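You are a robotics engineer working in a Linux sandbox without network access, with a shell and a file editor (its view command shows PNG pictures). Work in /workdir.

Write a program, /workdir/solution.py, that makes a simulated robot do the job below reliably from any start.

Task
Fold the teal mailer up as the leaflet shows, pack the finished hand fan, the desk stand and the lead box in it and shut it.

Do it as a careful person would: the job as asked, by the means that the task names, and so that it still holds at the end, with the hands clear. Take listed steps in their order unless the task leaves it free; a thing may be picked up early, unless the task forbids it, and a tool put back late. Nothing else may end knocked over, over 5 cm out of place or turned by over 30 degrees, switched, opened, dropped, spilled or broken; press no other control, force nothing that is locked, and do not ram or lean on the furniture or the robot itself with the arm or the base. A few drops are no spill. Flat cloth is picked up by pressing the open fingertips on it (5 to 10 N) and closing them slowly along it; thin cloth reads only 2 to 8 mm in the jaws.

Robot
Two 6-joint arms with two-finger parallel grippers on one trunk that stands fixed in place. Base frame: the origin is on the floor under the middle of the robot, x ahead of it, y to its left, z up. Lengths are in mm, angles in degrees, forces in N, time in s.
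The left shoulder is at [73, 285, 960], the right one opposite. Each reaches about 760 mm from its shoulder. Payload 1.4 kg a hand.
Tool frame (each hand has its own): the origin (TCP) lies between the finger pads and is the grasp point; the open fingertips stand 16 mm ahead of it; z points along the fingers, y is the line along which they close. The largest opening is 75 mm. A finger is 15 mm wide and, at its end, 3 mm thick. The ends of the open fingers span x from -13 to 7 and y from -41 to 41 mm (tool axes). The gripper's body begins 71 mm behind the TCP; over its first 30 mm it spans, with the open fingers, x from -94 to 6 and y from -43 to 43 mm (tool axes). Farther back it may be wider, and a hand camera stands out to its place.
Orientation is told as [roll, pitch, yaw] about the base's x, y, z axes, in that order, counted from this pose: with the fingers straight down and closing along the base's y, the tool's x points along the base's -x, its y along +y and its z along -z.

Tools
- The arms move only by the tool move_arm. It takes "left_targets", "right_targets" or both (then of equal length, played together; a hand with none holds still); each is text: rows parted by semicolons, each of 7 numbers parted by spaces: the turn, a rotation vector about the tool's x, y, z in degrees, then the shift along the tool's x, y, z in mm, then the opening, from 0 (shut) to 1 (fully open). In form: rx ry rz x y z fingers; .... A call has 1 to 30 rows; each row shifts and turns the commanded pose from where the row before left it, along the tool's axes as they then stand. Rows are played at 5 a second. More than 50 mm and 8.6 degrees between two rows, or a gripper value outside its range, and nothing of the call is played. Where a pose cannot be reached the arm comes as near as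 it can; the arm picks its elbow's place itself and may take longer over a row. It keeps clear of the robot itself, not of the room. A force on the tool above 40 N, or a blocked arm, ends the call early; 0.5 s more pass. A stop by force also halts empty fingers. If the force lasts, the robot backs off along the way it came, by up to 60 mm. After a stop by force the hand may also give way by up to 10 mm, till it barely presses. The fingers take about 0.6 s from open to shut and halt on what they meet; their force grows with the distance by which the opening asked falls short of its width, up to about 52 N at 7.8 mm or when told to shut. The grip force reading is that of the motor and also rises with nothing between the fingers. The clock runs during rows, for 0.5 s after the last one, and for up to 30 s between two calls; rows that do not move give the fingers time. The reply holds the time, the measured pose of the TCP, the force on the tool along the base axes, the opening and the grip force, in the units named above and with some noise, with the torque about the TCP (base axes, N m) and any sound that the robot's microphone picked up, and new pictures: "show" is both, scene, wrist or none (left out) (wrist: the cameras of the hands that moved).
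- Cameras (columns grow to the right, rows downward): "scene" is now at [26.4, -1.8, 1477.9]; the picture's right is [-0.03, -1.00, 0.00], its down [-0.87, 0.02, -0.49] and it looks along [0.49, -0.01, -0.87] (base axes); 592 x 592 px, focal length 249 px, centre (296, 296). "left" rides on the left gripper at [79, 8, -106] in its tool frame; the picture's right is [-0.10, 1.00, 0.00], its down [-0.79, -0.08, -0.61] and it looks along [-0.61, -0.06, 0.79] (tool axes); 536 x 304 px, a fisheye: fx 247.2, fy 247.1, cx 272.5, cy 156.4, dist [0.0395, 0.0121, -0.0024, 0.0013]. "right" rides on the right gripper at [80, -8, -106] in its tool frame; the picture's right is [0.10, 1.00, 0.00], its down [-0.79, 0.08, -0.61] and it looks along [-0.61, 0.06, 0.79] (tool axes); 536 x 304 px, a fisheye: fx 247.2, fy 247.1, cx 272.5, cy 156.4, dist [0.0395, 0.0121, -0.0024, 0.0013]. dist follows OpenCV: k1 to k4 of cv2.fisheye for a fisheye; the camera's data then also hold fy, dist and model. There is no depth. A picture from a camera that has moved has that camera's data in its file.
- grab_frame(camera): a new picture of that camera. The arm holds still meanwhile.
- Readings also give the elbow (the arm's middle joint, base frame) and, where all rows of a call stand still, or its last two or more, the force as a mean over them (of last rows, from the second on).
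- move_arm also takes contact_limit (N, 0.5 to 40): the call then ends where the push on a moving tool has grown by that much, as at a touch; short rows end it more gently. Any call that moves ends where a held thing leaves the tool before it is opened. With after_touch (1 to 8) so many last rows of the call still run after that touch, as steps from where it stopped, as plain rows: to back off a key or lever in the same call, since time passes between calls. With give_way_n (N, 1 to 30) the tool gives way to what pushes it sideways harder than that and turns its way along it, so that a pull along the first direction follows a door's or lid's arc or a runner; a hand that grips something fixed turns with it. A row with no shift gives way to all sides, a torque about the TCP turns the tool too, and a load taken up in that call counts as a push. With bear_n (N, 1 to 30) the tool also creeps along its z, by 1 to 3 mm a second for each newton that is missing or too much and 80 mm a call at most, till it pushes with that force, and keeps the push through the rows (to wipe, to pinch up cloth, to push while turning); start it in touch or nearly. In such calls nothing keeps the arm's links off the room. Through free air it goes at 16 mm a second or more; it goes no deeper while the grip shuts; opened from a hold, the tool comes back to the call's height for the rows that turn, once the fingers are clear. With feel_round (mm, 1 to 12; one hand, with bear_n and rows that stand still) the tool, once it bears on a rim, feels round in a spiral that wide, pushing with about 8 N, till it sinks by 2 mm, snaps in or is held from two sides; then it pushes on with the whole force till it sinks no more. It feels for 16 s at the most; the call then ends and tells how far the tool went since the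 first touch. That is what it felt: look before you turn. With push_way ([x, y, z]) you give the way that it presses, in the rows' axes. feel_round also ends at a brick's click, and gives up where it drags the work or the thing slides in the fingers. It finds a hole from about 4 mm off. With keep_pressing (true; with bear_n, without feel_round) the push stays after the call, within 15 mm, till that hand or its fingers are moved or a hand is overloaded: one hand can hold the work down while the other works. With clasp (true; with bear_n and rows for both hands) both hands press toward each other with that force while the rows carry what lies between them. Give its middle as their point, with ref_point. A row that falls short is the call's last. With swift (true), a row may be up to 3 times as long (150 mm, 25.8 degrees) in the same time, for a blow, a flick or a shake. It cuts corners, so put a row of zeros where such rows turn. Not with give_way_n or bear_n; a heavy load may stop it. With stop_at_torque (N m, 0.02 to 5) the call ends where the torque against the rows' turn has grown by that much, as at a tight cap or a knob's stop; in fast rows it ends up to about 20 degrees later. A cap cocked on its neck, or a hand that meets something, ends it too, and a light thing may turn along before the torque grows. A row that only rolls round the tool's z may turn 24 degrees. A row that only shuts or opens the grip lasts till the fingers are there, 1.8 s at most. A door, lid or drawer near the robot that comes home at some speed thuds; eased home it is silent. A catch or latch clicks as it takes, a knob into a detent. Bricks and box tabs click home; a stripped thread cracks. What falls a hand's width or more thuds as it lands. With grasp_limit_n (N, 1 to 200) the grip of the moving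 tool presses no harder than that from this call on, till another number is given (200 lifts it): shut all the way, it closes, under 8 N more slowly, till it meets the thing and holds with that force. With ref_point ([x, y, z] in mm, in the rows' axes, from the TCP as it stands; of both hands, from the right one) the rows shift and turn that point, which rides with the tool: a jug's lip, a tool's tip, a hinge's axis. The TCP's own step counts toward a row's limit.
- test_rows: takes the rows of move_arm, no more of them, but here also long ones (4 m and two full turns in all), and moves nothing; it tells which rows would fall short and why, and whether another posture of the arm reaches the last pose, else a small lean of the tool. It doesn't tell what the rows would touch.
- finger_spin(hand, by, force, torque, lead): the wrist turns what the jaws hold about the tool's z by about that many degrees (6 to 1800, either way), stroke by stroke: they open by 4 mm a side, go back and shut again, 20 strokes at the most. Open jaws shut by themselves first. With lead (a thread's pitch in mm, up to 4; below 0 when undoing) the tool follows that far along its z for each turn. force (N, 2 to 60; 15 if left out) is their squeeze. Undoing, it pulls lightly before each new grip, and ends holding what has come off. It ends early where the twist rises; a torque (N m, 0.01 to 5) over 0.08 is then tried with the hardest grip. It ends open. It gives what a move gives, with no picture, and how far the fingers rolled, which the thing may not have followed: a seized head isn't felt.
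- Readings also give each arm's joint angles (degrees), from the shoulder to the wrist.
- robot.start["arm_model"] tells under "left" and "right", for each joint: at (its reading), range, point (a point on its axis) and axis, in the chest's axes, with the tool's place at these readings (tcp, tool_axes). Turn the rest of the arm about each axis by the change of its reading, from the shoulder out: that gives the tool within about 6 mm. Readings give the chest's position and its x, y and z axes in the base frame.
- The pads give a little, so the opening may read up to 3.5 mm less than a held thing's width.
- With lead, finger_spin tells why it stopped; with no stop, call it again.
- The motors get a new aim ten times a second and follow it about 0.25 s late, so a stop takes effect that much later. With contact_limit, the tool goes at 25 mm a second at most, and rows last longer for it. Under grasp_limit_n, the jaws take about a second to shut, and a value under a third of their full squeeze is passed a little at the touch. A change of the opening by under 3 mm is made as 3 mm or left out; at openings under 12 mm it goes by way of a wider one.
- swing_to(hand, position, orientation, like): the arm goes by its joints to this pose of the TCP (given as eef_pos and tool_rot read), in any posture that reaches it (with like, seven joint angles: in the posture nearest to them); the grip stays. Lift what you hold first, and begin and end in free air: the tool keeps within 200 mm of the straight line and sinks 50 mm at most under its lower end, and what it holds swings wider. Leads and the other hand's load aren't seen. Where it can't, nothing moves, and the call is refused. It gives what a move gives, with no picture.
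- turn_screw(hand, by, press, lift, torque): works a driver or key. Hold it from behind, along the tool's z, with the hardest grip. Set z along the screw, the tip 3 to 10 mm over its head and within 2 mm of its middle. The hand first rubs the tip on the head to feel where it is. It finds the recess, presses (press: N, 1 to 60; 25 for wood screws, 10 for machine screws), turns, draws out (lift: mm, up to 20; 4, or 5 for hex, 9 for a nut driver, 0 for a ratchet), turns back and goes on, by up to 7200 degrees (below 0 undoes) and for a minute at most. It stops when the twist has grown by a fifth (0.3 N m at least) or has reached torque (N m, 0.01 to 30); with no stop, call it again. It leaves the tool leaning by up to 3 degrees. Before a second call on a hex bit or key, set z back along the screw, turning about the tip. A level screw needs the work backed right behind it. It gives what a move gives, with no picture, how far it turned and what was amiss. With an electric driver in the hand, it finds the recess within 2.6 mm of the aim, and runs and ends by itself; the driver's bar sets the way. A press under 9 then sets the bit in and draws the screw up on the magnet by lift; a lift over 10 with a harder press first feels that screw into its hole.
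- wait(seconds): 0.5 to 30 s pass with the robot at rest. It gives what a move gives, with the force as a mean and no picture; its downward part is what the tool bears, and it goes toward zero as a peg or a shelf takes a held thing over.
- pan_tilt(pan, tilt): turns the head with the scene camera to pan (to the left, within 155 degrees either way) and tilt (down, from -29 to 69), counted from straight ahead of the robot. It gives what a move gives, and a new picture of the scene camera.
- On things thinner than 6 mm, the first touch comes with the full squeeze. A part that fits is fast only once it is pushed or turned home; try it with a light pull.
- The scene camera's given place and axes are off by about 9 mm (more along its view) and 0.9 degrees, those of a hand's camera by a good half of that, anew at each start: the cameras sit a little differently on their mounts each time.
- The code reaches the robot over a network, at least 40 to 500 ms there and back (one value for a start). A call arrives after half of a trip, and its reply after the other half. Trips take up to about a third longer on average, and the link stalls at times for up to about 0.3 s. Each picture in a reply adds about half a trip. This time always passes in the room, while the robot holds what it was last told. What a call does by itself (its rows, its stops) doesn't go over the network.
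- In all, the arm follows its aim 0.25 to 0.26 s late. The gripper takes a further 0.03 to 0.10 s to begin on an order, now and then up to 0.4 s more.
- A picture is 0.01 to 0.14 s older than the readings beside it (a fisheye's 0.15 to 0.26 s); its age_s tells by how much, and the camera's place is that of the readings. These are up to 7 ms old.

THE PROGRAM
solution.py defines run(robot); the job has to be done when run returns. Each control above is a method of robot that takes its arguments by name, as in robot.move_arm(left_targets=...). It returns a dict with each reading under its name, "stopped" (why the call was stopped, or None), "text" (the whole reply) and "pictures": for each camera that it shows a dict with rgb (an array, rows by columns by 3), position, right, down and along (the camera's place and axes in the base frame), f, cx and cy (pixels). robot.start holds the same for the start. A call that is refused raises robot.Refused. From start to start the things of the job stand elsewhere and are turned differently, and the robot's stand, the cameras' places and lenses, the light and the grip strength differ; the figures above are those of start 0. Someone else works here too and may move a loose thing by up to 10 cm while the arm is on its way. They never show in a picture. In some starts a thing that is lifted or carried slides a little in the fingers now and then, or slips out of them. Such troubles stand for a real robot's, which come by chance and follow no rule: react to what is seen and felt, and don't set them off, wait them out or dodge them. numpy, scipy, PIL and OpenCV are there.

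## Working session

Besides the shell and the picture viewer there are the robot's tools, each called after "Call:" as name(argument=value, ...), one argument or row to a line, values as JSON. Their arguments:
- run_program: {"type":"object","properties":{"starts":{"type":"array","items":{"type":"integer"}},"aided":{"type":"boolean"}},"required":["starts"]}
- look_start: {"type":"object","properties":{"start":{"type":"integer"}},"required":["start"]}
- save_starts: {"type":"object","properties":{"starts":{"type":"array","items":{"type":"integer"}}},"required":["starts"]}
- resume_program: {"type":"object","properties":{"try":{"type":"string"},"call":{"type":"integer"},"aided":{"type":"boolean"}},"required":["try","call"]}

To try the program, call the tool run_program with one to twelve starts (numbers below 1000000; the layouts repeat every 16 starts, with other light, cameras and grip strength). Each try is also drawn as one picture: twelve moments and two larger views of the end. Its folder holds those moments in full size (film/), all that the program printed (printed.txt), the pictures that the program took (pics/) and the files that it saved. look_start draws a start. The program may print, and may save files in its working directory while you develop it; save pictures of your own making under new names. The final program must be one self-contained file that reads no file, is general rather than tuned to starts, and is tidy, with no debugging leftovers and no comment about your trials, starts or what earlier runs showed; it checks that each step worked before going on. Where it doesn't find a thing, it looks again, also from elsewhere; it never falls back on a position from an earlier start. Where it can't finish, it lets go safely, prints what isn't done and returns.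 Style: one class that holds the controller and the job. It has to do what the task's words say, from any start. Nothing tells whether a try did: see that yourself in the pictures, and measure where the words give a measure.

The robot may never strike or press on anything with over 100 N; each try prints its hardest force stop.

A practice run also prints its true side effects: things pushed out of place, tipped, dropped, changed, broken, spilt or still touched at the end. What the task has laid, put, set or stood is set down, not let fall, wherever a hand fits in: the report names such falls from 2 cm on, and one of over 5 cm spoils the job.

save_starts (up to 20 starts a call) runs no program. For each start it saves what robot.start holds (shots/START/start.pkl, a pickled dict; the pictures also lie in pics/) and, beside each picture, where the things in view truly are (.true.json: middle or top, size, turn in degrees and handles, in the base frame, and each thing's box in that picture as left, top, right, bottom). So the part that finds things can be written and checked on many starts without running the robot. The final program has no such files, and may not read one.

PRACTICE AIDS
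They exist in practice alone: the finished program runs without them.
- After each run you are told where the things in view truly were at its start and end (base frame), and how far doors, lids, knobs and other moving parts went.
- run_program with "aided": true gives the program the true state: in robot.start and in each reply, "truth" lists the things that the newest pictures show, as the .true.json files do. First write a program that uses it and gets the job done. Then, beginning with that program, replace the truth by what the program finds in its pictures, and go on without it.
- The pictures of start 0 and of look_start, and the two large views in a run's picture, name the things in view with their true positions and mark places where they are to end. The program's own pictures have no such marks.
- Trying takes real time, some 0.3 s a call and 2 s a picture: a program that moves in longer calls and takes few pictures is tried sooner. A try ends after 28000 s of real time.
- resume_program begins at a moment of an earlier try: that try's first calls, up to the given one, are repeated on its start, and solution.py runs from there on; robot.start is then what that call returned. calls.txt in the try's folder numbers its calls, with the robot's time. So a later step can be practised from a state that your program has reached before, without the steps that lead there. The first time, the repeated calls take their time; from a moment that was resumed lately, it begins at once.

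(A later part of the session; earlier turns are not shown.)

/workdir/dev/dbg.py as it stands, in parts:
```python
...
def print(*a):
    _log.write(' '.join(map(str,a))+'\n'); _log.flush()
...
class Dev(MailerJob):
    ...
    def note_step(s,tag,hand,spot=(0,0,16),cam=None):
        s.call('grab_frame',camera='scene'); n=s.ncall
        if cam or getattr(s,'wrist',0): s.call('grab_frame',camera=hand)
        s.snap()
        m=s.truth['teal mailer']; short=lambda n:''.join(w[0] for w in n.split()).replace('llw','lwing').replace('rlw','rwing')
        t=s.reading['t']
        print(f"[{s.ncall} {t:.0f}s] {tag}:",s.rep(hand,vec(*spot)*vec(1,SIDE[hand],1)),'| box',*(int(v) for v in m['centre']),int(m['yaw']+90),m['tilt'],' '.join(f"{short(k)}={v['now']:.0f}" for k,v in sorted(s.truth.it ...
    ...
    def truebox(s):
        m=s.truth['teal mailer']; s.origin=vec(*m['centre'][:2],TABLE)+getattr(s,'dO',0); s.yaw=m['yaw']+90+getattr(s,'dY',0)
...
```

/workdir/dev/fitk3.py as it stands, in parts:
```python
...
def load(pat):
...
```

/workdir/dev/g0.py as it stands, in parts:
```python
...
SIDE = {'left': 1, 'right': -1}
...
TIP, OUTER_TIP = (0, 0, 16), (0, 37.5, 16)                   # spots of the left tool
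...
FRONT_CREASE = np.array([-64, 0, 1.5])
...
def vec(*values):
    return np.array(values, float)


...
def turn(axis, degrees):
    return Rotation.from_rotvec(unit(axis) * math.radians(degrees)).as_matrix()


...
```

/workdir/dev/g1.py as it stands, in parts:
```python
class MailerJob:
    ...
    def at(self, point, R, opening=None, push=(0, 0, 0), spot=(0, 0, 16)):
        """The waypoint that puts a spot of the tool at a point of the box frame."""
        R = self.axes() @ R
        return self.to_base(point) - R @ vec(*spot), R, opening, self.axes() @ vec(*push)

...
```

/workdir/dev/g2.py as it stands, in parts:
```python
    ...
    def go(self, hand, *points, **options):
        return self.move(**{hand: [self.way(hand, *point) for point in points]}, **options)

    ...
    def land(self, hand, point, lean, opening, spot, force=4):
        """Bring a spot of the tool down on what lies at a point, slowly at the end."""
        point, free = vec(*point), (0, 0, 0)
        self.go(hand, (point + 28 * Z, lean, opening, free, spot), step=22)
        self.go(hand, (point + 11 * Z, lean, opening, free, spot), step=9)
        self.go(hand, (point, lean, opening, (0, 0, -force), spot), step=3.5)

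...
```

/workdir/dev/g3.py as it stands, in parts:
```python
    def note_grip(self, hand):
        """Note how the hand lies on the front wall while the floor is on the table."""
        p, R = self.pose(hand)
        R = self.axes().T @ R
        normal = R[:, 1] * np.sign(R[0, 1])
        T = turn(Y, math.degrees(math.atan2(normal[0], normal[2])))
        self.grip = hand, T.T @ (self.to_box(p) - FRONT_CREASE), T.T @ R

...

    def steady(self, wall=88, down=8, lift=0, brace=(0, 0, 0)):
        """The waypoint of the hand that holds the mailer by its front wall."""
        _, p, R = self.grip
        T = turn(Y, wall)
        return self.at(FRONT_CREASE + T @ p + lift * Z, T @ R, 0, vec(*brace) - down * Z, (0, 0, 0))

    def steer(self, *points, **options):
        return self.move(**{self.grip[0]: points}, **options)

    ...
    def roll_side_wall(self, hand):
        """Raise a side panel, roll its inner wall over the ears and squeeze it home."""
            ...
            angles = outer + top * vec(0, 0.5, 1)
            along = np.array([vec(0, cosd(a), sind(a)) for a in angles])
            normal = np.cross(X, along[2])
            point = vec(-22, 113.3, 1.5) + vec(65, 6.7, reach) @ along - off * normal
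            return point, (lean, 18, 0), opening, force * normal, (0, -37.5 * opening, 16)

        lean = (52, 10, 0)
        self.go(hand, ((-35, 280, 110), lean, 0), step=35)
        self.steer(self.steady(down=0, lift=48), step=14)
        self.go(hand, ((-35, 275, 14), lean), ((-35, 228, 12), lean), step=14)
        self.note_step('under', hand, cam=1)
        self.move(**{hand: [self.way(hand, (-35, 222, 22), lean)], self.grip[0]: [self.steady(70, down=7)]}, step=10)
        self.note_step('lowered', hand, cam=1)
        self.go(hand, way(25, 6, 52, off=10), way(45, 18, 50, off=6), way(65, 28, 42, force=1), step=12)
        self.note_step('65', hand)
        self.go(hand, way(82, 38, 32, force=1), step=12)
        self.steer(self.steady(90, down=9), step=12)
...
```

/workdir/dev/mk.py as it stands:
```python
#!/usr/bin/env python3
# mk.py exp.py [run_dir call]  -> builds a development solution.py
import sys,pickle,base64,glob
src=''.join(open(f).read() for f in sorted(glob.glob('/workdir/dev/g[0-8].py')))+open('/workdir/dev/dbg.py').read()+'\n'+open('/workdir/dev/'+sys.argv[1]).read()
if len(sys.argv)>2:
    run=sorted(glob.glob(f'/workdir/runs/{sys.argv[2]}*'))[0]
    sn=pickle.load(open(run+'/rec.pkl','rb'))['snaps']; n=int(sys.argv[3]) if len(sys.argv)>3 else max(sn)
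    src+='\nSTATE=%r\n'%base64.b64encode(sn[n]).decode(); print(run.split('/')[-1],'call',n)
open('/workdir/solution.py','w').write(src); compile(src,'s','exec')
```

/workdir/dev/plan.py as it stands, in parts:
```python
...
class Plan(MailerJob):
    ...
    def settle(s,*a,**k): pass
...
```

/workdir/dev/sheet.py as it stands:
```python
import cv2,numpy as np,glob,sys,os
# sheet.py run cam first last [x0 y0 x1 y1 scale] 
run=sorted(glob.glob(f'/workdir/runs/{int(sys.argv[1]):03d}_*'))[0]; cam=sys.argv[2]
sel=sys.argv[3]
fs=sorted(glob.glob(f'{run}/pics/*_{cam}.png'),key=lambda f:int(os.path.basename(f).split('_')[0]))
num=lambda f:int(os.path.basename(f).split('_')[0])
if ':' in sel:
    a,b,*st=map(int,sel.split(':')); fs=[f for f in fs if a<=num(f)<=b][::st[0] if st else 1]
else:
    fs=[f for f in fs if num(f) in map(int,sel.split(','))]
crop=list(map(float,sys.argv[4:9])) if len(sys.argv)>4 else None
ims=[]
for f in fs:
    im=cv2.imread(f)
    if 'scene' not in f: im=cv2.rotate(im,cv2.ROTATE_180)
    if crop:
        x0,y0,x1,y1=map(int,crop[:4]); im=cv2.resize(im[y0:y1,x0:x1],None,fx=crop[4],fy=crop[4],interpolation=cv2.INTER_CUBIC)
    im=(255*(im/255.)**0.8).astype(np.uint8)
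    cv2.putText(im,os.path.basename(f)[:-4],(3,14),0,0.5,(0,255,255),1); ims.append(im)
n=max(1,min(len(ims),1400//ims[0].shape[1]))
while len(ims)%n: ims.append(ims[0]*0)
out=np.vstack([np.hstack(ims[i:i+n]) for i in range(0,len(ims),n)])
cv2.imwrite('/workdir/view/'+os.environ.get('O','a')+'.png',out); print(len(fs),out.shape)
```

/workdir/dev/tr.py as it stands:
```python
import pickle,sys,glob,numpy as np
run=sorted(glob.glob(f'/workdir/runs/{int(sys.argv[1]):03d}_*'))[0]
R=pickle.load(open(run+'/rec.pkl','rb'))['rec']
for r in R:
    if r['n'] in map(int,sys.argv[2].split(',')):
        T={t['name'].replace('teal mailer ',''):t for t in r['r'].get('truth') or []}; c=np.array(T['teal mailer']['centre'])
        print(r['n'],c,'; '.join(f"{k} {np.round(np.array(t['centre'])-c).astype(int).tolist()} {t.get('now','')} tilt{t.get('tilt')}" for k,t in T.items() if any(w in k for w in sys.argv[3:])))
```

```bash
cd /workdir; python3 - <<'EOF'
p='/workdir/dev/g3.py'; t=open(p).read()
a=t.index("    def steady("); b=t.index("    def steer(")
t=t[:a]+'''    def steady(self, wall=88, down=8, heel=0):
        """The waypoint of the hand that holds the mailer by its front wall; heel lifts the left side."""
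        _, p, R = self.grip
        T, H, edge = turn(Y, wall), turn(X, heel), vec(0, -113 * np.sign(heel), 0)
        return self.at(edge + H @ (FRONT_CREASE + T @ p - edge), H @ T @ R, 0, -down * Z, (0, 0, 0))

'''+t[b:]
t=t.replace("self.steer(self.steady(down=0, lift=48), step=14)","self.steer(self.steady(70, 1, 8 * SIDE[hand]), step=14)")
open(p,'w').write(t)
EOF
cat > dev/e18.py <<'EOF'
def exp(s):
    h='left'; w=s.on_wing; s.tough=1
    s.roll_side_wall('left')
EOF
python3 dev/mk.py e18.py 052_start0 149
```

```text
052_start0 call 149
```

Call:
resume_program(
  try="052_start0",
  call=149,
  aided=true,
)

```text
start 0: the program ran to its end; ended at 284 s after 32 calls; force stops 0; side effects: fan box front is still touched; picture: runs/053_start0/film.png
truly, at the start (base frame, mm): teal mailer middle [402.0, -107.0, 741.0], turned -88.0 degrees; finished hand fan middle [641.0, 224.0, 762.0], turned 95.0 degrees; teal mailer inside top [406.0, -107.0, 743.0], turned -88.0 degrees; desk stand middle [478.0, -407.0, 753.0], turned -51.0 degrees; lead box middle [575.0, -397.0, 751.0], turned 175.0 degrees; teal mailer left front ear middle [303.0, 29.0, 741.0], turned to -0.0 degrees (shut 90.0, open 0.0); teal mailer front wall middle [306.0, -109.0, 741.0], turned to 0.0 degrees (shut 90.0, open 0.0); teal mailer left outer wall middle [398.0, 39.0, 741.0], turned to 0.0 degrees (shut 90.0, open 0.0); teal mailer left wall top middle [397.0, 75.0, 741.0], turned to 0.0 degrees (shut 90.0, open 0.0); teal mailer left inner wall middle [396.0, 110.0, 741.0], turned to 0.0 degrees (shut 90.0, open 0.0); teal mailer left back ear middle [493.0, 35.0, 741.0], turned to 0.0 degrees (shut 90.0, open 0.0); folded orange t-shirt middle [510.0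, -624.0, 769.0], turned -89.0 degrees; teal mailer right front ear middle [311.0, -248.0, 741.0], turned to -0.0 degrees (shut 90.0, open 0.0); folded orange t-shirt middle [516.0, -632.0, 749.0], turned -91.0 degrees; teal mailer back wall middle [499.0, -104.0, 741.0], turned to -0.0 degrees (shut 90.0, open 0.0); teal mailer right outer wall middle [406.0, -253.0, 741.0], turned to 0.0 degrees (shut 90.0, open 0.0)
truly, at the end (base frame, mm): teal mailer middle [370.0, -32.0, 741.0], turned -89.0 degrees; finished hand fan middle [641.0, 224.0, 762.0], turned 95.0 degrees; teal mailer inside top [374.0, -32.0, 743.0], turned -89.0 degrees; desk stand middle [478.0, -407.0, 753.0], turned -51.0 degrees; lead box middle [575.0, -397.0, 751.0], turned 175.0 degrees; teal mailer front wall middle [305.0, -33.0, 774.0], turned to 89.5 degrees (shut 90.0, open 0.0); teal mailer right front ear middle [308.0, -171.0, 773.0], turned to 1.0 degrees (shut 90.0, open 0.0); teal mailer right outer wall middle [372.0, -178.0, 742.0], turned to 0.5 degrees (shut 90.0, open 0.0); teal mailer right wall top middle [372.0, -214.0, 742.0], turned to 1.2 degrees (shut 90.0, open 0.0); teal mailer back wall middle [436.0, -31.0, 774.0], turned to 85.6 degrees (shut 90.0, open 0.0); teal mailer right back ear middle [442.0, -169.0, 772.0], turned to -8.2 degrees (shut 90.0, open 0.0); teal mailer left wall top middle [368.0, 122.0, 795.0], turned to 47.8 degrees (shut 90.0, open 0.0); teal mailer lid middle [441.0, -31.0, 869.0], turned to 2.5 degrees (shut 90.0, open 0.0); teal mailer right lid wing middle [442.0, -157.0, 870.0], turned to 0.2 degrees (shut 90.0, open 0.0); teal mailer right inner wall middle [373.0, -249.0, 743.0], turned to 0.3 degrees (shut 90.0, open 0.0); teal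 mailer left front ear middle [333.0, 79.0, 773.0], turned to 86.7 degrees (shut 90.0, open 0.0)
truly, parts that move: teal mailer left front ear turns from 90 (shut) to 0 (open) degrees: -0 at the start, -0 to 91.1 on the way, 86.7 at the end; teal mailer front wall turns from 90 (shut) to 0 (open) degrees: 0 at the start, 0 to 89.5 on the way, 89.5 at the end; teal mailer left outer wall turns from 90 (shut) to 0 (open) degrees: 0 at the start, 0 to 90.4 on the way, 87.8 at the end; teal mailer left wall top turns from 90 (shut) to 0 (open) degrees: 0 at the start, 0 to 86.1 on the way, 47.8 at the end; teal mailer left inner wall turns from 90 (shut) to 0 (open) degrees: 0 at the start, 0 to 113 on the way, 88.3 at the end; teal mailer left back ear turns from 90 (shut) to 0 (open) degrees: 0 at the start, 0 to 90.1 on the way, 89.3 at the end; teal mailer right front ear turns from 90 (shut) to 0 (open) degrees: -0 at the start, -0 to 1.2 on the way, 1 at the end; teal mailer back wall turns from 90 (shut) to 0 (open) degrees: -0 at the start, -0 to 86.8 on the way, 85.6 at the end
```

```bash
cd /workdir; cat runs/053_start0/log.txt
```

```text
[154 258s] under: l [-35.1 229.5  11.1] e=[-0.1  1.5 -0.9] r=0.4 F=[ 2.1  0.6 -1.7] o=0.0 | box 367 -38 757 2 6 bw=86 fw=68 lbe=82 lfe=68 rbe=-8 row=2 rwt=4
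[157 260s] lowered: l [-28.8 224.9  21.8] e=[ 6.2  2.9 -0.2] r=1.1 F=[ 2.2  3.  -1.5] o=0.0 | box 365 -36 742 1 0 bw=86 fw=70 lbe=82 lfe=68 liw=7 low=11 lwt=7 rbe=-8
[159 263s] 65: l [-23.2 141.7 113.2] e=[-1.2 -1.1  3.1] r=0.9 F=[-0.5  0.6 -2.1] o=0.0 | box 366 -35 741 0 0 bw=83 fw=70 lbe=86 lfe=82 liw=7 low=71 lwt=8
  grip says [376.1 -35.2 740. ] -0.9
[163 268s] 90: l [-28.1  88.5  96.7] e=[-7.  -6.   2.8] r=2.4 F=[-3.2  1.2  2.2] o=38.0 | box 370 -32 741 0 0 bw=83 fw=89 lbe=90 lfe=90 liw=13 low=90 l=3 rbe=-8
[166 270s] over: l [-24.   87.8  76.9] e=[ -0.7 -14.1  -1.1] r=3.5 F=[-1.5 -0.1  1.8] o=75.0 | box 370 -32 741 0 0 bw=83 fw=89 lbe=90 lfe=90 liw=19 low=90 lwt=72 l=3
[169 272s] astride: l [-23.   98.8  54.5] e=[-0.1 -5.7 -1.1] r=1.4 F=[ 1.1 -4.2  0.4] o=71.2 | box 370 -32 741 0 0 bw=84 fw=89 lbe=90 lfe=90 liw=30 low=90 lwt=86 l=3
[172 275s] closing: l [-23.1 109.1  29.4] e=[-1.1  1.1  5.4] r=1.0 F=[ 1.2 -0.6  5.3] o=16.6 | box 371 -32 741 0 0 bw=86 fw=89 lbe=90 lfe=90 liw=96 low=90 lwt=74 rbe=-8
[175 277s] squeezed: l [-23.7 112.1  29.4] e=[-1.7  2.1  5.4] r=0.9 F=[-0.2 -0.   5.2] o=8.5 | box 371 -33 741 0 0 bw=86 fw=89 lbe=90 lfe=90 liw=113 low=90 lwt=67 rbe=-8
[179 281s] opened: l [-20.  105.1  29.5] e=[ 2.  -4.9  5.5] r=1.5 F=[ 0.9 -1.2 -0.4] o=37.4 | box 371 -33 741 0 0 bw=86 fw=89 lbe=89 lfe=89 liw=88 low=88 lwt=64
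[181 284s] left: l [-34.6 262.6 153. ] e=[5.4 2.6 3. ] r=2.5 F=[-2.4  0.9 -0.3] o=37.4 | box 370 -32 741 1 0 bw=86 fw=90 lfe=87 lwt=48 l=2 rbe=-8
== MARK end call 181 t 283.9
```

```bash
cd /workdir; ls runs/053_start0/pics | grep left.png | tail -12; ls runs/009_start0/pics | grep png | head -20; python3 dev/tr.py 53 168,171,174 left
```

```text
195_left.png
198_left.png
207_left.png
210_left.png
213_left.png
216_left.png
220_left.png
000_left.png
000_right.png
000_scene.png
003_scene.png
005_left.png
008_left.png
010_left.png
013_left.png
017_right.png
019_right.png
022_right.png
024_right.png
027_right.png
037_left.png
037_right.png
038_left.png
039_left.png
040_left.png
042_left.png
042_scene.png
168 [370. -32. 741.] left wall top [0, 110, 66] 85.7 tiltNone; left inner wall [0, 78, 52] 29.7 tiltNone; left front ear [-36, 110, 32] 89.6 tiltNone; left outer wall [0, 113, 33] 89.9 tiltNone; left back ear [38, 110, 35] 89.6 tiltNone; left lid wing [73, 127, 129] 0.7 tiltNone
171 [371. -32. 741.] left front ear [-36, 109, 32] 90.0 tiltNone; left inner wall [-1, 101, 36] 96.2 tiltNone; left outer wall [-1, 113, 33] 90.4 tiltNone; left wall top [-1, 109, 66] 74.1 tiltNone; left back ear [37, 110, 34] 90.0 tiltNone; left lid wing [69, 126, 129] 0.7 tiltNone
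174 [371. -33. 741.] left front ear [-36, 110, 32] 89.8 tiltNone; left inner wall [-1, 107, 36] 112.7 tiltNone; left outer wall [-1, 114, 33] 90.3 tiltNone; left wall top [-1, 110, 67] 67.2 tiltNone; left back ear [37, 110, 34] 89.8 tiltNone; left lid wing [69, 127, 129] 0.7 tiltNone
```

```bash
cd /workdir; python3 dev/sheet.py 9 left 8,10 100 0 536 304 1.6; O=b python3 dev/sheet.py 53 left 210,213,216,220 100 0 450 304 1.9
```

```text
2 (486, 1396, 3)
4 (1156, 1330, 3)
```

View /workdir/view/a.png

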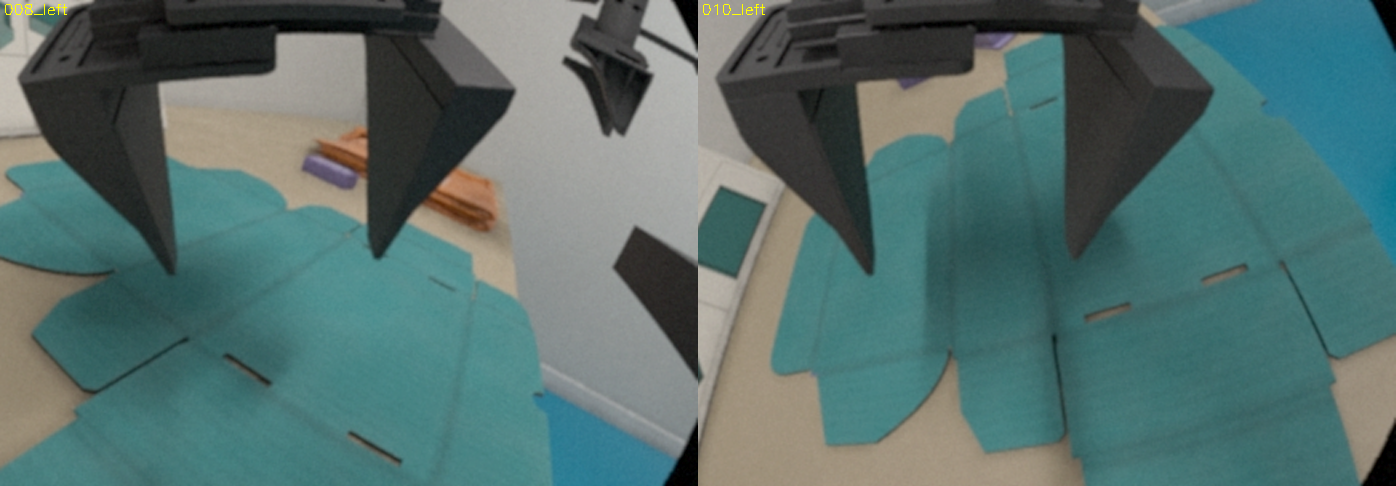

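View /workdir/view/b.png

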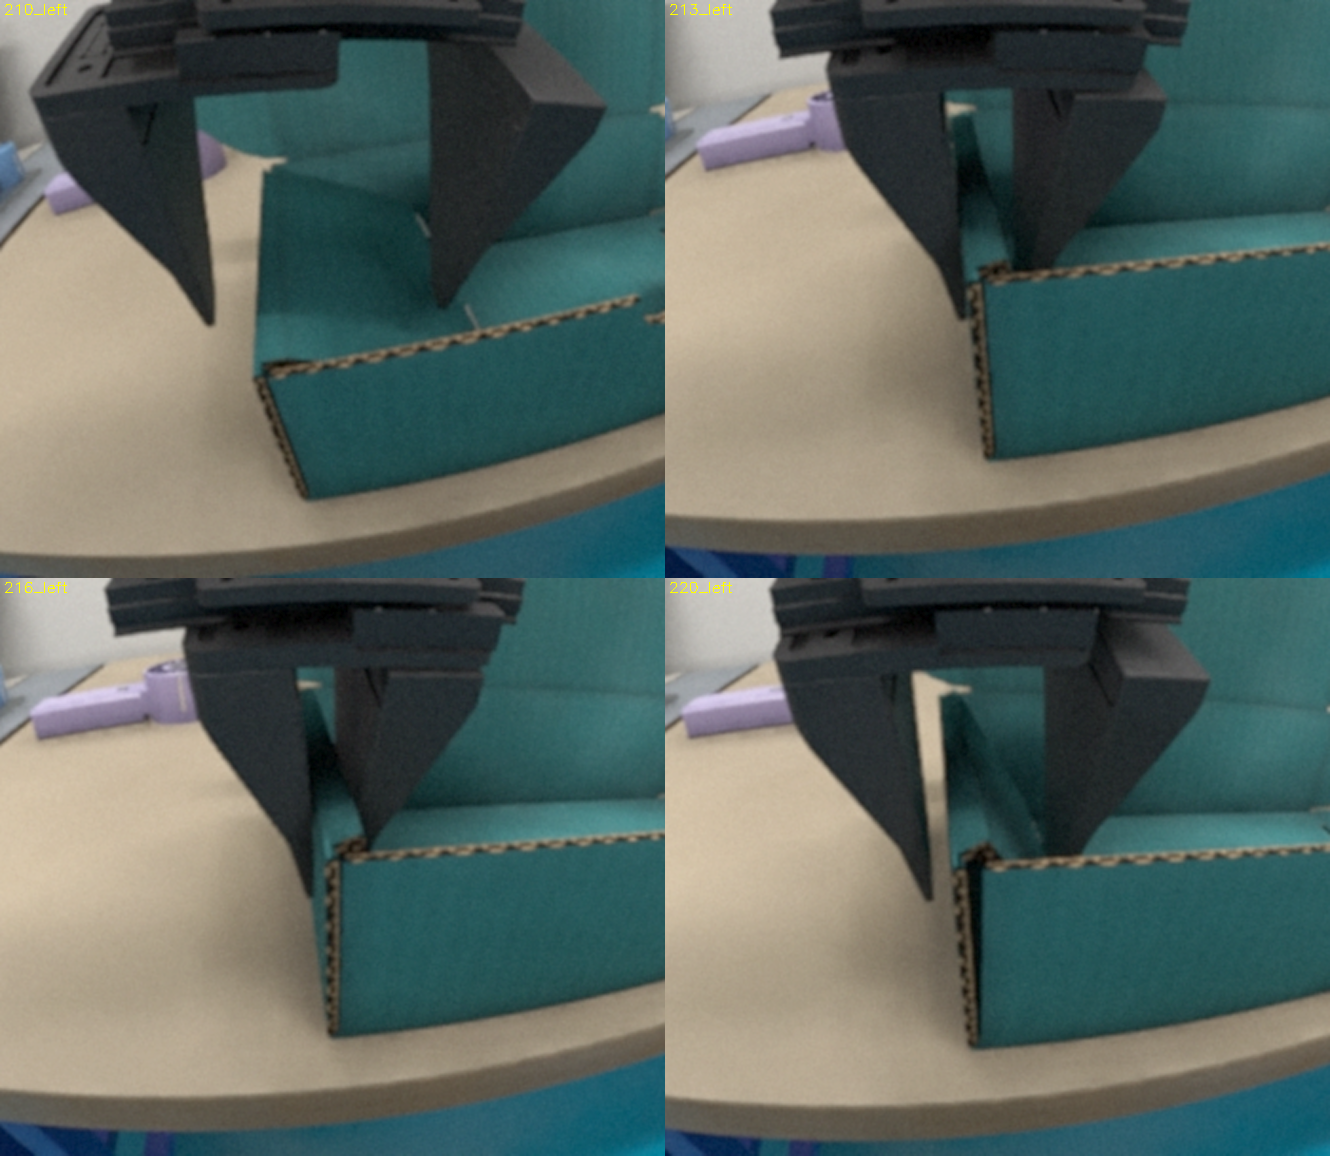

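```bash
cd /workdir; cat > dev/e18.py <<'EOF'
def exp(s):
    h='left'; s.tough=1
    P=lambda y,z,lean,o,f: ((-22,y,z),(lean,18,0),o,f)
    s.go(h,P(110,27,0,0,(0,0,-3)),P(110,27,0,0,(0,0,-3)),P(110,27,0,0,(0,0,-3)),step=6,grasp_limit_n=6); s.note_step('grip 6',h)
    s.go(h,P(110,26,0,0,(0,0,-12)),step=6); s.note_step('push 12',h)
    s.go(h,P(110,26,0,0,(0,0,-12)),P(110,26,0,0,(0,0,-12)),step=6,grasp_limit_n=12); s.note_step('grip 12',h)
    s.go(h,P(110,20,0,0,(0,0,-20)),step=6); s.note_step('push 20',h)
    s.go(h,P(110,20,-8,0,(0,0,-20)),step=6); s.note_step('lean -8',h)
    s.go(h,P(110,20,8,0,(0,0,-20)),step=6); s.note_step('lean 8',h)
    s.go(h,P(110,20,0,0,(0,0,0)),P(110,20,0,0.5,(0,0,0)),P(110,20,0,0.5,(0,0,0)),step=6); s.note_step('open',h,cam=1)
EOF
python3 dev/mk.py e18.py 053_start0 172
```

```text
053_start0 call 172
```

Call:
resume_program(
  try="053_start0",
  call=172,
  aided=true,
)

```text
start 0: the program ran to its end; ended at 290 s after 15 calls; force stops 0; side effects: fan box front is still touched; picture: runs/054_start0/film.png
truly, at the start (base frame, mm): teal mailer middle [402.0, -107.0, 741.0], turned -88.0 degrees; finished hand fan middle [641.0, 224.0, 762.0], turned 95.0 degrees; teal mailer inside top [406.0, -107.0, 743.0], turned -88.0 degrees; desk stand middle [478.0, -407.0, 753.0], turned -51.0 degrees; lead box middle [575.0, -397.0, 751.0], turned 175.0 degrees; teal mailer left front ear middle [303.0, 29.0, 741.0], turned to -0.0 degrees (shut 90.0, open 0.0); teal mailer front wall middle [306.0, -109.0, 741.0], turned to 0.0 degrees (shut 90.0, open 0.0); teal mailer left outer wall middle [398.0, 39.0, 741.0], turned to 0.0 degrees (shut 90.0, open 0.0); teal mailer left wall top middle [397.0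, 75.0, 741.0], turned to 0.0 degrees (shut 90.0, open 0.0); teal mailer left inner wall middle [396.0, 110.0, 741.0], turned to 0.0 degrees (shut 90.0, open 0.0); teal mailer left back ear middle [493.0, 35.0, 741.0], turned to 0.0 degrees (shut 90.0, open 0.0); folded orange t-shirt middle [510.0, -624.0, 769.0], turned -89.0 degrees; teal mailer right front ear middle [311.0, -248.0, 741.0], turned to -0.0 degrees (shut 90.0, open 0.0); folded orange t-shirt middle [516.0, -632.0, 749.0], turned -91.0 degrees; teal mailer back wall middle [499.0, -104.0, 741.0], turned to -0.0 degrees (shut 90.0, open 0.0); teal mailer right outer wall middle [406.0, -253.0, 741.0], turned to 0.0 degrees (shut 90.0, open 0.0)
truly, at the end (base frame, mm): teal mailer middle [367.0, -27.0, 743.0], turned -88.0 degrees; finished hand fan middle [641.0, 224.0, 762.0], turned 95.0 degrees; teal mailer inside top [371.0, -27.0, 745.0], turned -88.0 degrees; desk stand middle [478.0, -407.0, 753.0], turned -51.0 degrees; lead box middle [575.0, -397.0, 751.0], turned 175.0 degrees; teal mailer left front ear middle [328.0, 82.0, 776.0], turned to 89.6 degrees (shut 90.0, open 0.0); teal mailer left inner wall middle [363.0, 79.0, 780.0], turned to 109.4 degrees (shut 90.0, open 0.0); teal mailer left outer wall middle [363.0, 86.0, 777.0], turned to 89.9 degrees (shut 90.0, open 0.0); teal mailer left wall top middle [363.0, 82.0, 811.0], turned to 69.4 degrees (shut 90.0, open 0.0); teal mailer left back ear middle [401.0, 84.0, 778.0], turned to 89.6 degrees (shut 90.0, open 0.0); teal mailer front wall middle [303.0, -30.0, 775.0], turned to 89.7 degrees (shut 90.0, open 0.0); teal mailer right front ear middle [308.0, -168.0, 772.0], turned to 1.0 degrees (shut 90.0, open 0.0); teal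 mailer right outer wall middle [372.0, -173.0, 742.0], turned to 1.0 degrees (shut 90.0, open 0.0); teal mailer back wall middle [433.0, -25.0, 776.0], turned to 85.9 degrees (shut 90.0, open 0.0); teal mailer left lid wing middle [432.0, 100.0, 873.0], turned to 0.7 degrees (shut 90.0, open 0.0); teal mailer right wall top middle [373.0, -209.0, 742.0], turned to 1.2 degrees (shut 90.0, open 0.0)
truly, parts that move: teal mailer left front ear turns from 90 (shut) to 0 (open) degrees: -0 at the start, -0 to 91.1 on the way, 89.6 at the end; teal mailer front wall turns from 90 (shut) to 0 (open) degrees: 0 at the start, 0 to 89.7 on the way, 89.7 at the end; teal mailer left outer wall turns from 90 (shut) to 0 (open) degrees: 0 at the start, 0 to 90.4 on the way, 89.9 at the end; teal mailer left wall top turns from 90 (shut) to 0 (open) degrees: 0 at the start, 0 to 86.1 on the way, 69.4 at the end; teal mailer left inner wall turns from 90 (shut) to 0 (open) degrees: 0 at the start, 0 to 109.4 on the way, 109.4 at the end; teal mailer left back ear turns from 90 (shut) to 0 (open) degrees: 0 at the start, 0 to 90.9 on the way, 89.6 at the end; teal mailer right front ear turns from 90 (shut) to 0 (open) degrees: -0 at the start, -0 to 1.2 on the way, 1 at the end; teal mailer back wall turns from 90 (shut) to 0 (open) degrees: -0 at the start, -0 to 86.8 on the way, 85.9 at the end
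```

```bash
cd /workdir; cat runs/054_start0/log.txt
```

```text
[174 277s] grip 6: l [-23.1 109.6  28.9] e=[-1.1 -0.4  1.9] r=0.5 F=[ 1.1 -0.5  3.2] o=15.9 | box 371 -32 741 0 0 bw=86 fw=89 lbe=90 lfe=90 liw=96 low=90 lwt=74 rbe=-8
[176 278s] push 12: l [-23.4 110.5  26.5] e=[-1.4  0.5  0.5] r=0.4 F=[-0.8  1.3 10.5] o=16.2 | box 371 -32 741 0 0 bw=86 fw=89 lbe=90 lfe=90 liw=96 low=90 lwt=75 rbe=-8
[178 280s] grip 12: l [-23.2 110.5  25.9] e=[-1.2  0.5 -0.1] r=0.5 F=[ 0.1  0.  12.9] o=15.3 | box 371 -32 741 0 0 bw=86 fw=89 lbe=90 lfe=90 liw=98 low=90 lwt=73 rbe=-8
[180 282s] push 20: l [-25.2 112.1   7.8] e=[ -3.2   2.1 -12.2] r=0.9 F=[-0.4  0.8 16. ] o=13.1 | box 371 -32 741 0 0 bw=86 fw=89 lbe=90 lfe=90 liw=107 low=90 lwt=69 rbe=-8
[182 284s] lean -8: l [-26.3 112.7   6.1] e=[ -4.3   2.7 -13.9] r=3.1 F=[-0.5  7.5 14. ] o=14.7 | box 370 -32 741 0 0 bw=86 fw=89 lbe=91 lfe=91 liw=109 low=90 lwt=69 rbe=-8
[184 286s] lean 8: l [-26.4 113.3   4.2] e=[ -4.4   3.3 -15.8] r=1.8 F=[ 2.3 -7.7  7. ] o=13.3 | box 370 -32 742 1 0 bw=86 fw=90 lbe=90 lfe=90 liw=109 low=90 lwt=70 rbe=-8
[187 290s] open: l [-23.9 111.3  14.9] e=[-1.9  1.3 -5.1] r=1.5 F=[-0.6  1.1  0.7] o=37.4 | box 367 -27 743 2 1 bw=86 fw=90 lbe=90 lfe=90 liw=109 low=90 lwt=69 rbe=-8
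== MARK end call 187 t 289.5
```

```bash
cd /workdir; python3 - <<'EOF'
import pickle
R=pickle.load(open('runs/054_start0/rec.pkl','rb'))['rec']
print(R[-4]['r'].keys()); print(R[-3]['r']['text'])
for r in R:
    if 'click' in r['r']['text'].lower() or 'sound' in r['r']['text'].lower(): print(r['n'],r['r']['text'][-200:])
EOF
python3 dev/tr.py 54 175,179,183,186 left front; ls runs/054_start0/pics | tail -4; python3 dev/sheet.py 54 left 220:240 100 0 450 304 2.5
```

```text
dict_keys(['stopped', 'text', 'taken', 'truth'])
t: 289.5
left_eef_pos: [344.2, 86.1, 766.1]
left_tool_rot: [2.6, -13.2, 1.4]
left_wrist_force: [-0.6, 1.1, 0.7]
left_mean force: [-0.57, 1.05, -0.49]
left_moment: [-0.06, 0.02, -0.02]
left_opening: 37.4
left_grasp_force: 0.0
left_joint angles: [37.4, 33.5, 0.0, 112.3, 25.5, 100.3, 38.3]
left_elbow: [192.0, 199.0, 1180.0]
right_eef_pos: [305.2, -92.3, 785.9]
right_tool_rot: [0.6, -36.1, 93.8]
right_wrist_force: [-0.6, 1.8, 9.0]
right_mean force: [-1.08, 1.23, 8.88]
right_moment: [-0.39, -0.12, -0.07]
right_opening: 2.2
right_grasp_force: 52.5
right_joint angles: [30.1, 18.9, 0.0, 134.7, 9.1, 57.8, -58.9]
right_elbow: [151.1, -246.9, 1210.0]
left joints allow a turn about the tool's z of: [160.0, -80.0]
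chest position: [-0.1, 0.2, 960.1]
chest axes: [[1.0, 0.0, 0.0001], [0.0, 1.0, -0.0001], [-0.0001, 0.0001, 1.0]]
head pan, tilt: [0.0, 57.9]
175 [371. -32. 741.] left front ear [-36, 110, 32] 89.6 tiltNone; left inner wall [-1, 101, 36] 96.1 tiltNone; left outer wall [-1, 113, 33] 89.7 tiltNone; left wall top [-1, 110, 66] 74.8 tiltNone; front wall [-65, -1, 33] 89.3 tiltNone; left back ear [37, 110, 34] 89.6 tiltNone; right front ear [-64, -139, 32] 1.0 tiltNone; left lid wing [69, 126, 129] 0.7 tiltNone
179 [371. -32. 741.] left front ear [-36, 110, 32] 89.6 tiltNone; left outer wall [-1, 113, 33] 90.0 tiltNone; left inner wall [-1, 104, 36] 106.8 tiltNone; left wall top [-1, 110, 67] 69.3 tiltNone; front wall [-65, -1, 33] 89.4 tiltNone; left back ear [37, 110, 34] 89.6 tiltNone; right front ear [-64, -139, 32] 1.0 tiltNone; left lid wing [69, 126, 129] 0.7 tiltNone
183 [370. -32. 742.] left front ear [-36, 110, 31] 89.6 tiltNone; left outer wall [-1, 113, 32] 89.9 tiltNone; left inner wall [-1, 106, 35] 109.3 tiltNone; left wall top [-1, 110, 66] 69.7 tiltNone; front wall [-64, -1, 32] 89.5 tiltNone; left back ear [37, 110, 33] 89.6 tiltNone; right front ear [-62, -139, 31] 1.0 tiltNone; left lid wing [69, 127, 128] 0.7 tiltNone
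186 [367. -27. 743.] left front ear [-39, 109, 33] 89.6 tiltNone; left inner wall [-4, 106, 37] 109.4 tiltNone; left outer wall [-4, 113, 34] 89.9 tiltNone; left wall top [-4, 109, 68] 69.4 tiltNone; left back ear [34, 111, 35] 89.6 tiltNone; front wall [-64, -3, 32] 89.6 tiltNone; right front ear [-59, -141, 29] 1.0 tiltNone; left lid wing [66, 127, 130] 0.7 tiltNone
230_scene.json
230_scene.png
231_left.json
231_left.png
1 (760, 875, 3)
```

View /workdir/view/a.png

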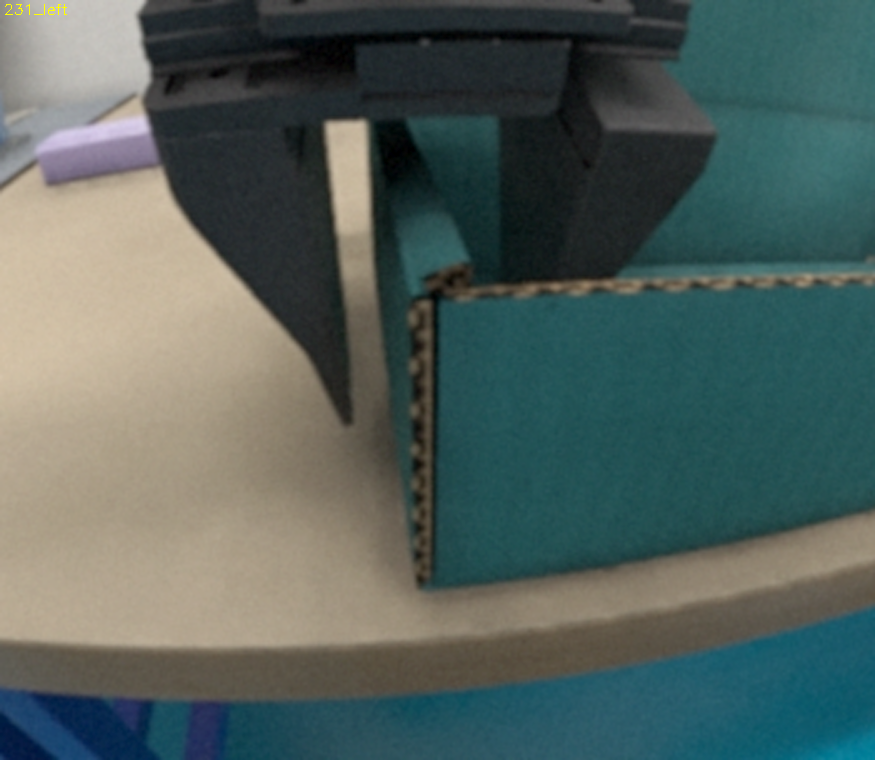

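```bash
cd /workdir; cat > dev/e18.py <<'EOF'
def exp(s):
    h='left'; s.tough=1
    s.go(h,((-22,110,90),(0,18,0),0.5),step=20); s.note_step('up',h)
    s.truebox(); s.note_grip('right'); s.steer(s.steady(90,8)); s.note_step('level','right')
    L=(8,10,80)
    s.go(h,((-5,110,105),L,0),step=20); s.land(h,(-5,110,69),L,0,TIP); s.note_step('landed',h,cam=1)
    for f in (10,18,26):
        s.go(h,((-5,110,69),L,0,(0,0,-f)),step=6); s.note_step(f'press {f}',h)
    s.go(h,((-5,110,69),L,0,(0,0,0)),((-5,110,100),L,0),step=12); s.note_step('off',h,cam=1)
EOF
python3 dev/mk.py e18.py 054_start0 187
```

```text
054_start0 call 187
```

Call:
resume_program(
  try="054_start0",
  call=187,
  aided=true,
)

```text
start 0: the program ran to its end; ended at 309 s after 19 calls; force stops 0; side effects: fan box front is still touched; picture: runs/055_start0/film.png
truly, at the start (base frame, mm): teal mailer middle [402.0, -107.0, 741.0], turned -88.0 degrees; finished hand fan middle [641.0, 224.0, 762.0], turned 95.0 degrees; teal mailer inside top [406.0, -107.0, 743.0], turned -88.0 degrees; desk stand middle [478.0, -407.0, 753.0], turned -51.0 degrees; lead box middle [575.0, -397.0, 751.0], turned 175.0 degrees; teal mailer left front ear middle [303.0, 29.0, 741.0], turned to -0.0 degrees (shut 90.0, open 0.0); teal mailer front wall middle [306.0, -109.0, 741.0], turned to 0.0 degrees (shut 90.0, open 0.0); teal mailer left outer wall middle [398.0, 39.0, 741.0], turned to 0.0 degrees (shut 90.0, open 0.0); teal mailer left wall top middle [397.0, 75.0, 741.0], turned to 0.0 degrees (shut 90.0, open 0.0); teal mailer left inner wall middle [396.0, 110.0, 741.0], turned to 0.0 degrees (shut 90.0, open 0.0); teal mailer left back ear middle [493.0, 35.0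, 741.0], turned to 0.0 degrees (shut 90.0, open 0.0); folded orange t-shirt middle [510.0, -624.0, 769.0], turned -89.0 degrees; teal mailer right front ear middle [311.0, -248.0, 741.0], turned to -0.0 degrees (shut 90.0, open 0.0); folded orange t-shirt middle [516.0, -632.0, 749.0], turned -91.0 degrees; teal mailer back wall middle [499.0, -104.0, 741.0], turned to -0.0 degrees (shut 90.0, open 0.0); teal mailer right outer wall middle [406.0, -253.0, 741.0], turned to 0.0 degrees (shut 90.0, open 0.0)
truly, at the end (base frame, mm): teal mailer middle [367.0, -27.0, 741.0], turned -88.0 degrees; finished hand fan middle [641.0, 224.0, 762.0], turned 95.0 degrees; teal mailer inside top [371.0, -27.0, 743.0], turned -88.0 degrees; lead box middle [575.0, -397.0, 751.0], turned 175.0 degrees; teal mailer left inner wall middle [362.0, 95.0, 808.0], turned to 65.2 degrees (shut 90.0, open 0.0); teal mailer front wall middle [303.0, -29.0, 774.0], turned to 89.8 degrees (shut 90.0, open 0.0); teal mailer right front ear middle [309.0, -168.0, 773.0], turned to 1.0 degrees (shut 90.0, open 0.0); teal mailer left lid wing middle [431.0, 102.0, 870.0], turned to 0.7 degrees (shut 90.0, open 0.0); teal mailer left wall top middle [361.0, 127.0, 796.0], turned to 47.9 degrees (shut 90.0, open 0.0); teal mailer left front ear middle [327.0, 83.0, 773.0], turned to 87.0 degrees (shut 90.0, open 0.0); teal mailer left back ear middle [400.0, 87.0, 774.0], turned to 84.4 degrees (shut 90.0, open 0.0); teal mailer left outer wall middle [362.0, 107.0, 767.0], turned to 51.0 degrees (shut 90.0, open 0.0); teal mailer right outer wall middle [372.0, -173.0, 742.0], turned to 0.8 degrees (shut 90.0, open 0.0); teal mailer lid middle [436.0, -24.0, 869.0], turned to 2.5 degrees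 (shut 90.0, open 0.0); teal mailer right wall top middle [374.0, -209.0, 743.0], turned to 1.2 degrees (shut 90.0, open 0.0); teal mailer back wall middle [433.0, -24.0, 774.0], turned to 86.6 degrees (shut 90.0, open 0.0)
truly, parts that move: teal mailer left front ear turns from 90 (shut) to 0 (open) degrees: -0 at the start, -0 to 91 on the way, 87 at the end; teal mailer front wall turns from 90 (shut) to 0 (open) degrees: 0 at the start, 0 to 89.8 on the way, 89.8 at the end; teal mailer left outer wall turns from 90 (shut) to 0 (open) degrees: 0 at the start, 0 to 90.4 on the way, 51 at the end; teal mailer left wall top turns from 90 (shut) to 0 (open) degrees: 0 at the start, 0 to 74.8 on the way, 47.9 at the end; teal mailer left inner wall turns from 90 (shut) to 0 (open) degrees: 0 at the start, 0 to 109.4 on the way, 65.2 at the end; teal mailer left back ear turns from 90 (shut) to 0 (open) degrees: 0 at the start, 0 to 90.9 on the way, 84.4 at the end; teal mailer right front ear turns from 90 (shut) to 0 (open) degrees: -0 at the start, -0 to 1 on the way, 1 at the end; teal mailer back wall turns from 90 (shut) to 0 (open) degrees: -0 at the start, -0 to 86.6 on the way, 86.6 at the end
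```

```bash
cd /workdir; cat runs/055_start0/log.txt
```

```text
[189 292s] up: l [-17.  105.9  93.5] e=[ 5.  -4.1  3.5] r=1.4 F=[ 0.5  1.  -0.8] o=37.4 | box 367 -27 743 2 1 fw=90 lbe=90 lfe=90 liw=109 low=90 lwt=69 l=2
[191 293s] level: r [-63.4 -54.8  36. ] e=[0.7 0.7 0.2] r=0.4 F=[-3.  -0.2 12. ] o=2.2 | box 367 -27 743 2 1 fw=90 lbe=90 lfe=90 liw=109 low=90 lwt=69 l=2
[197 300s] landed: l [ -5.2 108.   69.3] e=[-0.2 -2.   0.3] r=0.6 F=[-0.4  0.6  4.5] o=0.0 | box 367 -27 741 2 0 bw=86 fw=90 lbe=85 lfe=87 liw=68 low=51 lwt=50 l=2
[199 302s] press 10: l [ -5.4 107.5  68.5] e=[-0.4 -2.5 -0.5] r=0.7 F=[-0.7 -0.2 11.8] o=0.0 | box 367 -27 741 2 0 bw=86 fw=90 lbe=87 lfe=87 liw=68 low=52 lwt=50 l=2
[201 304s] press 18: l [ -5.7 107.6  67.9] e=[-0.7 -2.4 -1.1] r=0.7 F=[-0.5  1.5 21.1] o=0.0 | box 367 -27 741 2 0 bw=86 fw=90 lbe=88 lfe=87 liw=69 low=52 lwt=50 l=2
[203 306s] press 26: l [ -8.7 111.   62.6] e=[-3.7  1.  -6.4] r=1.1 F=[-0.7  0.8 29.2] o=0.0 | box 367 -27 741 2 0 bw=87 fw=90 lbe=88 lfe=87 liw=69 low=52 lwt=50 l=2
[206 308s] off: l [ -4.5 106.4 102.8] e=[ 0.5 -3.6  2.8] r=0.7 F=[-0.5  0.2 -1.1] o=0.0 | box 367 -27 741 2 0 bw=87 fw=90 lbe=84 lfe=87 liw=65 low=51 lwt=48 l=2 rbe=-8
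== MARK end call 206 t 308.3
```

```bash
cd /workdir; cat > dev/e18.py <<'EOF'
def exp(s):
    h='left'; s.tough=1
    L=(0,18,0)
    s.go(h,((-22,110,90),L,0),((-22,110,90),L,0),step=20); s.note_step('shut',h)
    s.go(h,((-10,110,80),L,0),step=6); s.settle(h); s.note_step('over',h,cam=1)
    for z,f in ((74,0),(71,0),(71,3),(70,7),(70,12),(70,18),(70,26)):
        s.go(h,((-10,110,z),L,0,(0,0,-f)),step=4); s.note_step(f'press {z} {f}',h)
    s.go(h,((-10,110,69),L,0,(0,0,0)),((-10,110,100),L,0),step=12); s.note_step('off',h,cam=1)
EOF
python3 dev/mk.py e18.py 055_start0 191
```

```text
055_start0 call 191
```

Call:
resume_program(
  try="055_start0",
  call=191,
  aided=true,
)

```text
start 0: the program ran to its end; ended at 312 s after 24 calls; force stops 0; side effects: fan box front is still touched; picture: runs/056_start0/film.png
truly, at the start (base frame, mm): teal mailer middle [402.0, -107.0, 741.0], turned -88.0 degrees; finished hand fan middle [641.0, 224.0, 762.0], turned 95.0 degrees; teal mailer inside top [406.0, -107.0, 743.0], turned -88.0 degrees; desk stand middle [478.0, -407.0, 753.0], turned -51.0 degrees; lead box middle [575.0, -397.0, 751.0], turned 175.0 degrees; teal mailer left front ear middle [303.0, 29.0, 741.0], turned to -0.0 degrees (shut 90.0, open 0.0); teal mailer front wall middle [306.0, -109.0, 741.0], turned to 0.0 degrees (shut 90.0, open 0.0); teal mailer left outer wall middle [398.0, 39.0, 741.0], turned to 0.0 degrees (shut 90.0, open 0.0); teal mailer left wall top middle [397.0, 75.0, 741.0], turned to 0.0 degrees (shut 90.0, open 0.0); teal mailer left inner wall middle [396.0, 110.0, 741.0], turned to 0.0 degrees (shut 90.0, open 0.0); teal mailer left back ear middle [493.0, 35.0, 741.0], turned to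 0.0 degrees (shut 90.0, open 0.0); folded orange t-shirt middle [510.0, -624.0, 769.0], turned -89.0 degrees; teal mailer right front ear middle [311.0, -248.0, 741.0], turned to -0.0 degrees (shut 90.0, open 0.0); folded orange t-shirt middle [516.0, -632.0, 749.0], turned -91.0 degrees; teal mailer back wall middle [499.0, -104.0, 741.0], turned to -0.0 degrees (shut 90.0, open 0.0); teal mailer right outer wall middle [406.0, -253.0, 741.0], turned to 0.0 degrees (shut 90.0, open 0.0)
truly, at the end (base frame, mm): teal mailer middle [367.0, -27.0, 741.0], turned -88.0 degrees; finished hand fan middle [641.0, 224.0, 762.0], turned 95.0 degrees; teal mailer inside top [371.0, -27.0, 743.0], turned -88.0 degrees; lead box middle [575.0, -397.0, 751.0], turned 175.0 degrees; teal mailer left inner wall middle [363.0, 97.0, 810.0], turned to 65.2 degrees (shut 90.0, open 0.0); teal mailer front wall middle [303.0, -29.0, 774.0], turned to 89.8 degrees (shut 90.0, open 0.0); teal mailer right front ear middle [309.0, -168.0, 773.0], turned to 1.0 degrees (shut 90.0, open 0.0); teal mailer left wall top middle [362.0, 127.0, 796.0], turned to 44.0 degrees (shut 90.0, open 0.0); teal mailer left front ear middle [328.0, 83.0, 773.0], turned to 86.9 degrees (shut 90.0, open 0.0); teal mailer left lid wing middle [431.0, 102.0, 870.0], turned to 0.7 degrees (shut 90.0, open 0.0); teal mailer left outer wall middle [362.0, 107.0, 767.0], turned to 51.0 degrees (shut 90.0, open 0.0); teal mailer left back ear middle [400.0, 87.0, 774.0], turned to 84.2 degrees (shut 90.0, open 0.0); teal mailer right outer wall middle [372.0, -173.0, 742.0], turned to 0.8 degrees (shut 90.0, open 0.0); teal mailer lid middle [436.0, -24.0, 869.0], turned to 2.5 degrees (shut 90.0, open 0.0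); teal mailer right wall top middle [374.0, -209.0, 743.0], turned to 1.2 degrees (shut 90.0, open 0.0); teal mailer back wall middle [433.0, -24.0, 774.0], turned to 86.4 degrees (shut 90.0, open 0.0)
truly, parts that move: teal mailer left front ear turns from 90 (shut) to 0 (open) degrees: -0 at the start, -0 to 89.6 on the way, 86.9 at the end; teal mailer front wall turns from 90 (shut) to 0 (open) degrees: 0 at the start, 0 to 89.8 on the way, 89.8 at the end; teal mailer left outer wall turns from 90 (shut) to 0 (open) degrees: 0 at the start, 0 to 89.9 on the way, 51 at the end; teal mailer left wall top turns from 90 (shut) to 0 (open) degrees: 0 at the start, 0 to 69.4 on the way, 44 at the end; teal mailer left inner wall turns from 90 (shut) to 0 (open) degrees: 0 at the start, 0 to 109.4 on the way, 65.2 at the end; teal mailer left back ear turns from 90 (shut) to 0 (open) degrees: 0 at the start, 0 to 92.9 on the way, 84.2 at the end; teal mailer right front ear turns from 90 (shut) to 0 (open) degrees: -0 at the start, -0 to 1 on the way, 1 at the end; teal mailer back wall turns from 90 (shut) to 0 (open) degrees: -0 at the start, -0 to 86.4 on the way, 86.4 at the end
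```

```bash
cd /workdir; cat runs/056_start0/log.txt
```

```text
[193 294s] shut: l [-22.5 110.3  92. ] e=[-0.5  0.3  2. ] r=0.8 F=[ 1.4 -0.  -0.1] o=22.4 | box 367 -27 742 2 0 bw=86 fw=90 lbe=90 lfe=90 liw=109 low=90 lwt=69
[198 298s] over: l [-10.6 109.8  80.3] e=[-0.6 -0.2  0.3] r=0.4 F=[ 0.1 -0.4  0.2] o=0.0 | box 367 -27 742 2 0 bw=86 fw=90 lbe=84 lfe=87 liw=65 low=51 lwt=47 l=2
[200 299s] press 74 0: l [-11.5 109.8  74.6] e=[-1.5 -0.2  0.6] r=0.4 F=[0.5 0.3 1.8] o=0.0 | box 367 -27 742 2 0 bw=86 fw=90 lbe=84 lfe=87 liw=66 low=51 lwt=49 l=2
[202 300s] press 71 0: l [-10.3 109.1  71.7] e=[-0.3 -0.9  0.7] r=0.3 F=[0.4 0.5 1.5] o=0.0 | box 367 -27 742 2 0 bw=86 fw=90 lbe=84 lfe=87 liw=68 low=51 lwt=50 l=2
[204 302s] press 71 3: l [ -9.9 109.8  70.5] e=[ 0.1 -0.2 -0.5] r=0.3 F=[ 0.3 -1.3  5.5] o=0.0 | box 367 -27 741 2 0 bw=86 fw=90 lbe=84 lfe=87 liw=68 low=51 lwt=50 l=2
[206 303s] press 70 7: l [ -9.9 108.9  69.9] e=[ 0.1 -1.1 -0.1] r=0.4 F=[-0.7 -1.3 11.7] o=0.0 | box 367 -27 741 2 0 bw=86 fw=90 lbe=87 lfe=87 liw=68 low=53 lwt=50 l=2
[208 305s] press 70 12: l [-10.1 107.8  69.2] e=[-0.1 -2.2 -0.8] r=0.6 F=[-1.1 -0.4 16.3] o=0.0 | box 367 -27 741 2 0 bw=86 fw=90 lbe=89 lfe=87 liw=70 low=54 lwt=49 l=2
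[210 307s] press 70 18: l [-10.1 108.3  68.7] e=[-0.1 -1.7 -1.3] r=0.6 F=[-1.9  0.6 22.2] o=0.0 | box 367 -27 741 2 0 bw=86 fw=90 lbe=89 lfe=87 liw=73 low=54 lwt=46 l=2
[212 309s] press 70 26: l [-13.1 111.   63.5] e=[-3.1  1.  -6.5] r=0.6 F=[-2.4  0.5 28.8] o=0.0 | box 367 -27 741 2 0 bw=86 fw=90 lbe=93 lfe=87 liw=76 low=55 lwt=43 l=2
[215 312s] off: l [ -9.8 108.2 100. ] e=[ 0.2 -1.8 -0. ] r=0.4 F=[-0.1  0.7 -1.1] o=0.0 | box 367 -27 741 2 0 bw=86 fw=90 lbe=84 lfe=87 liw=65 low=51 lwt=44 l=2
== MARK end call 215 t 311.7
```

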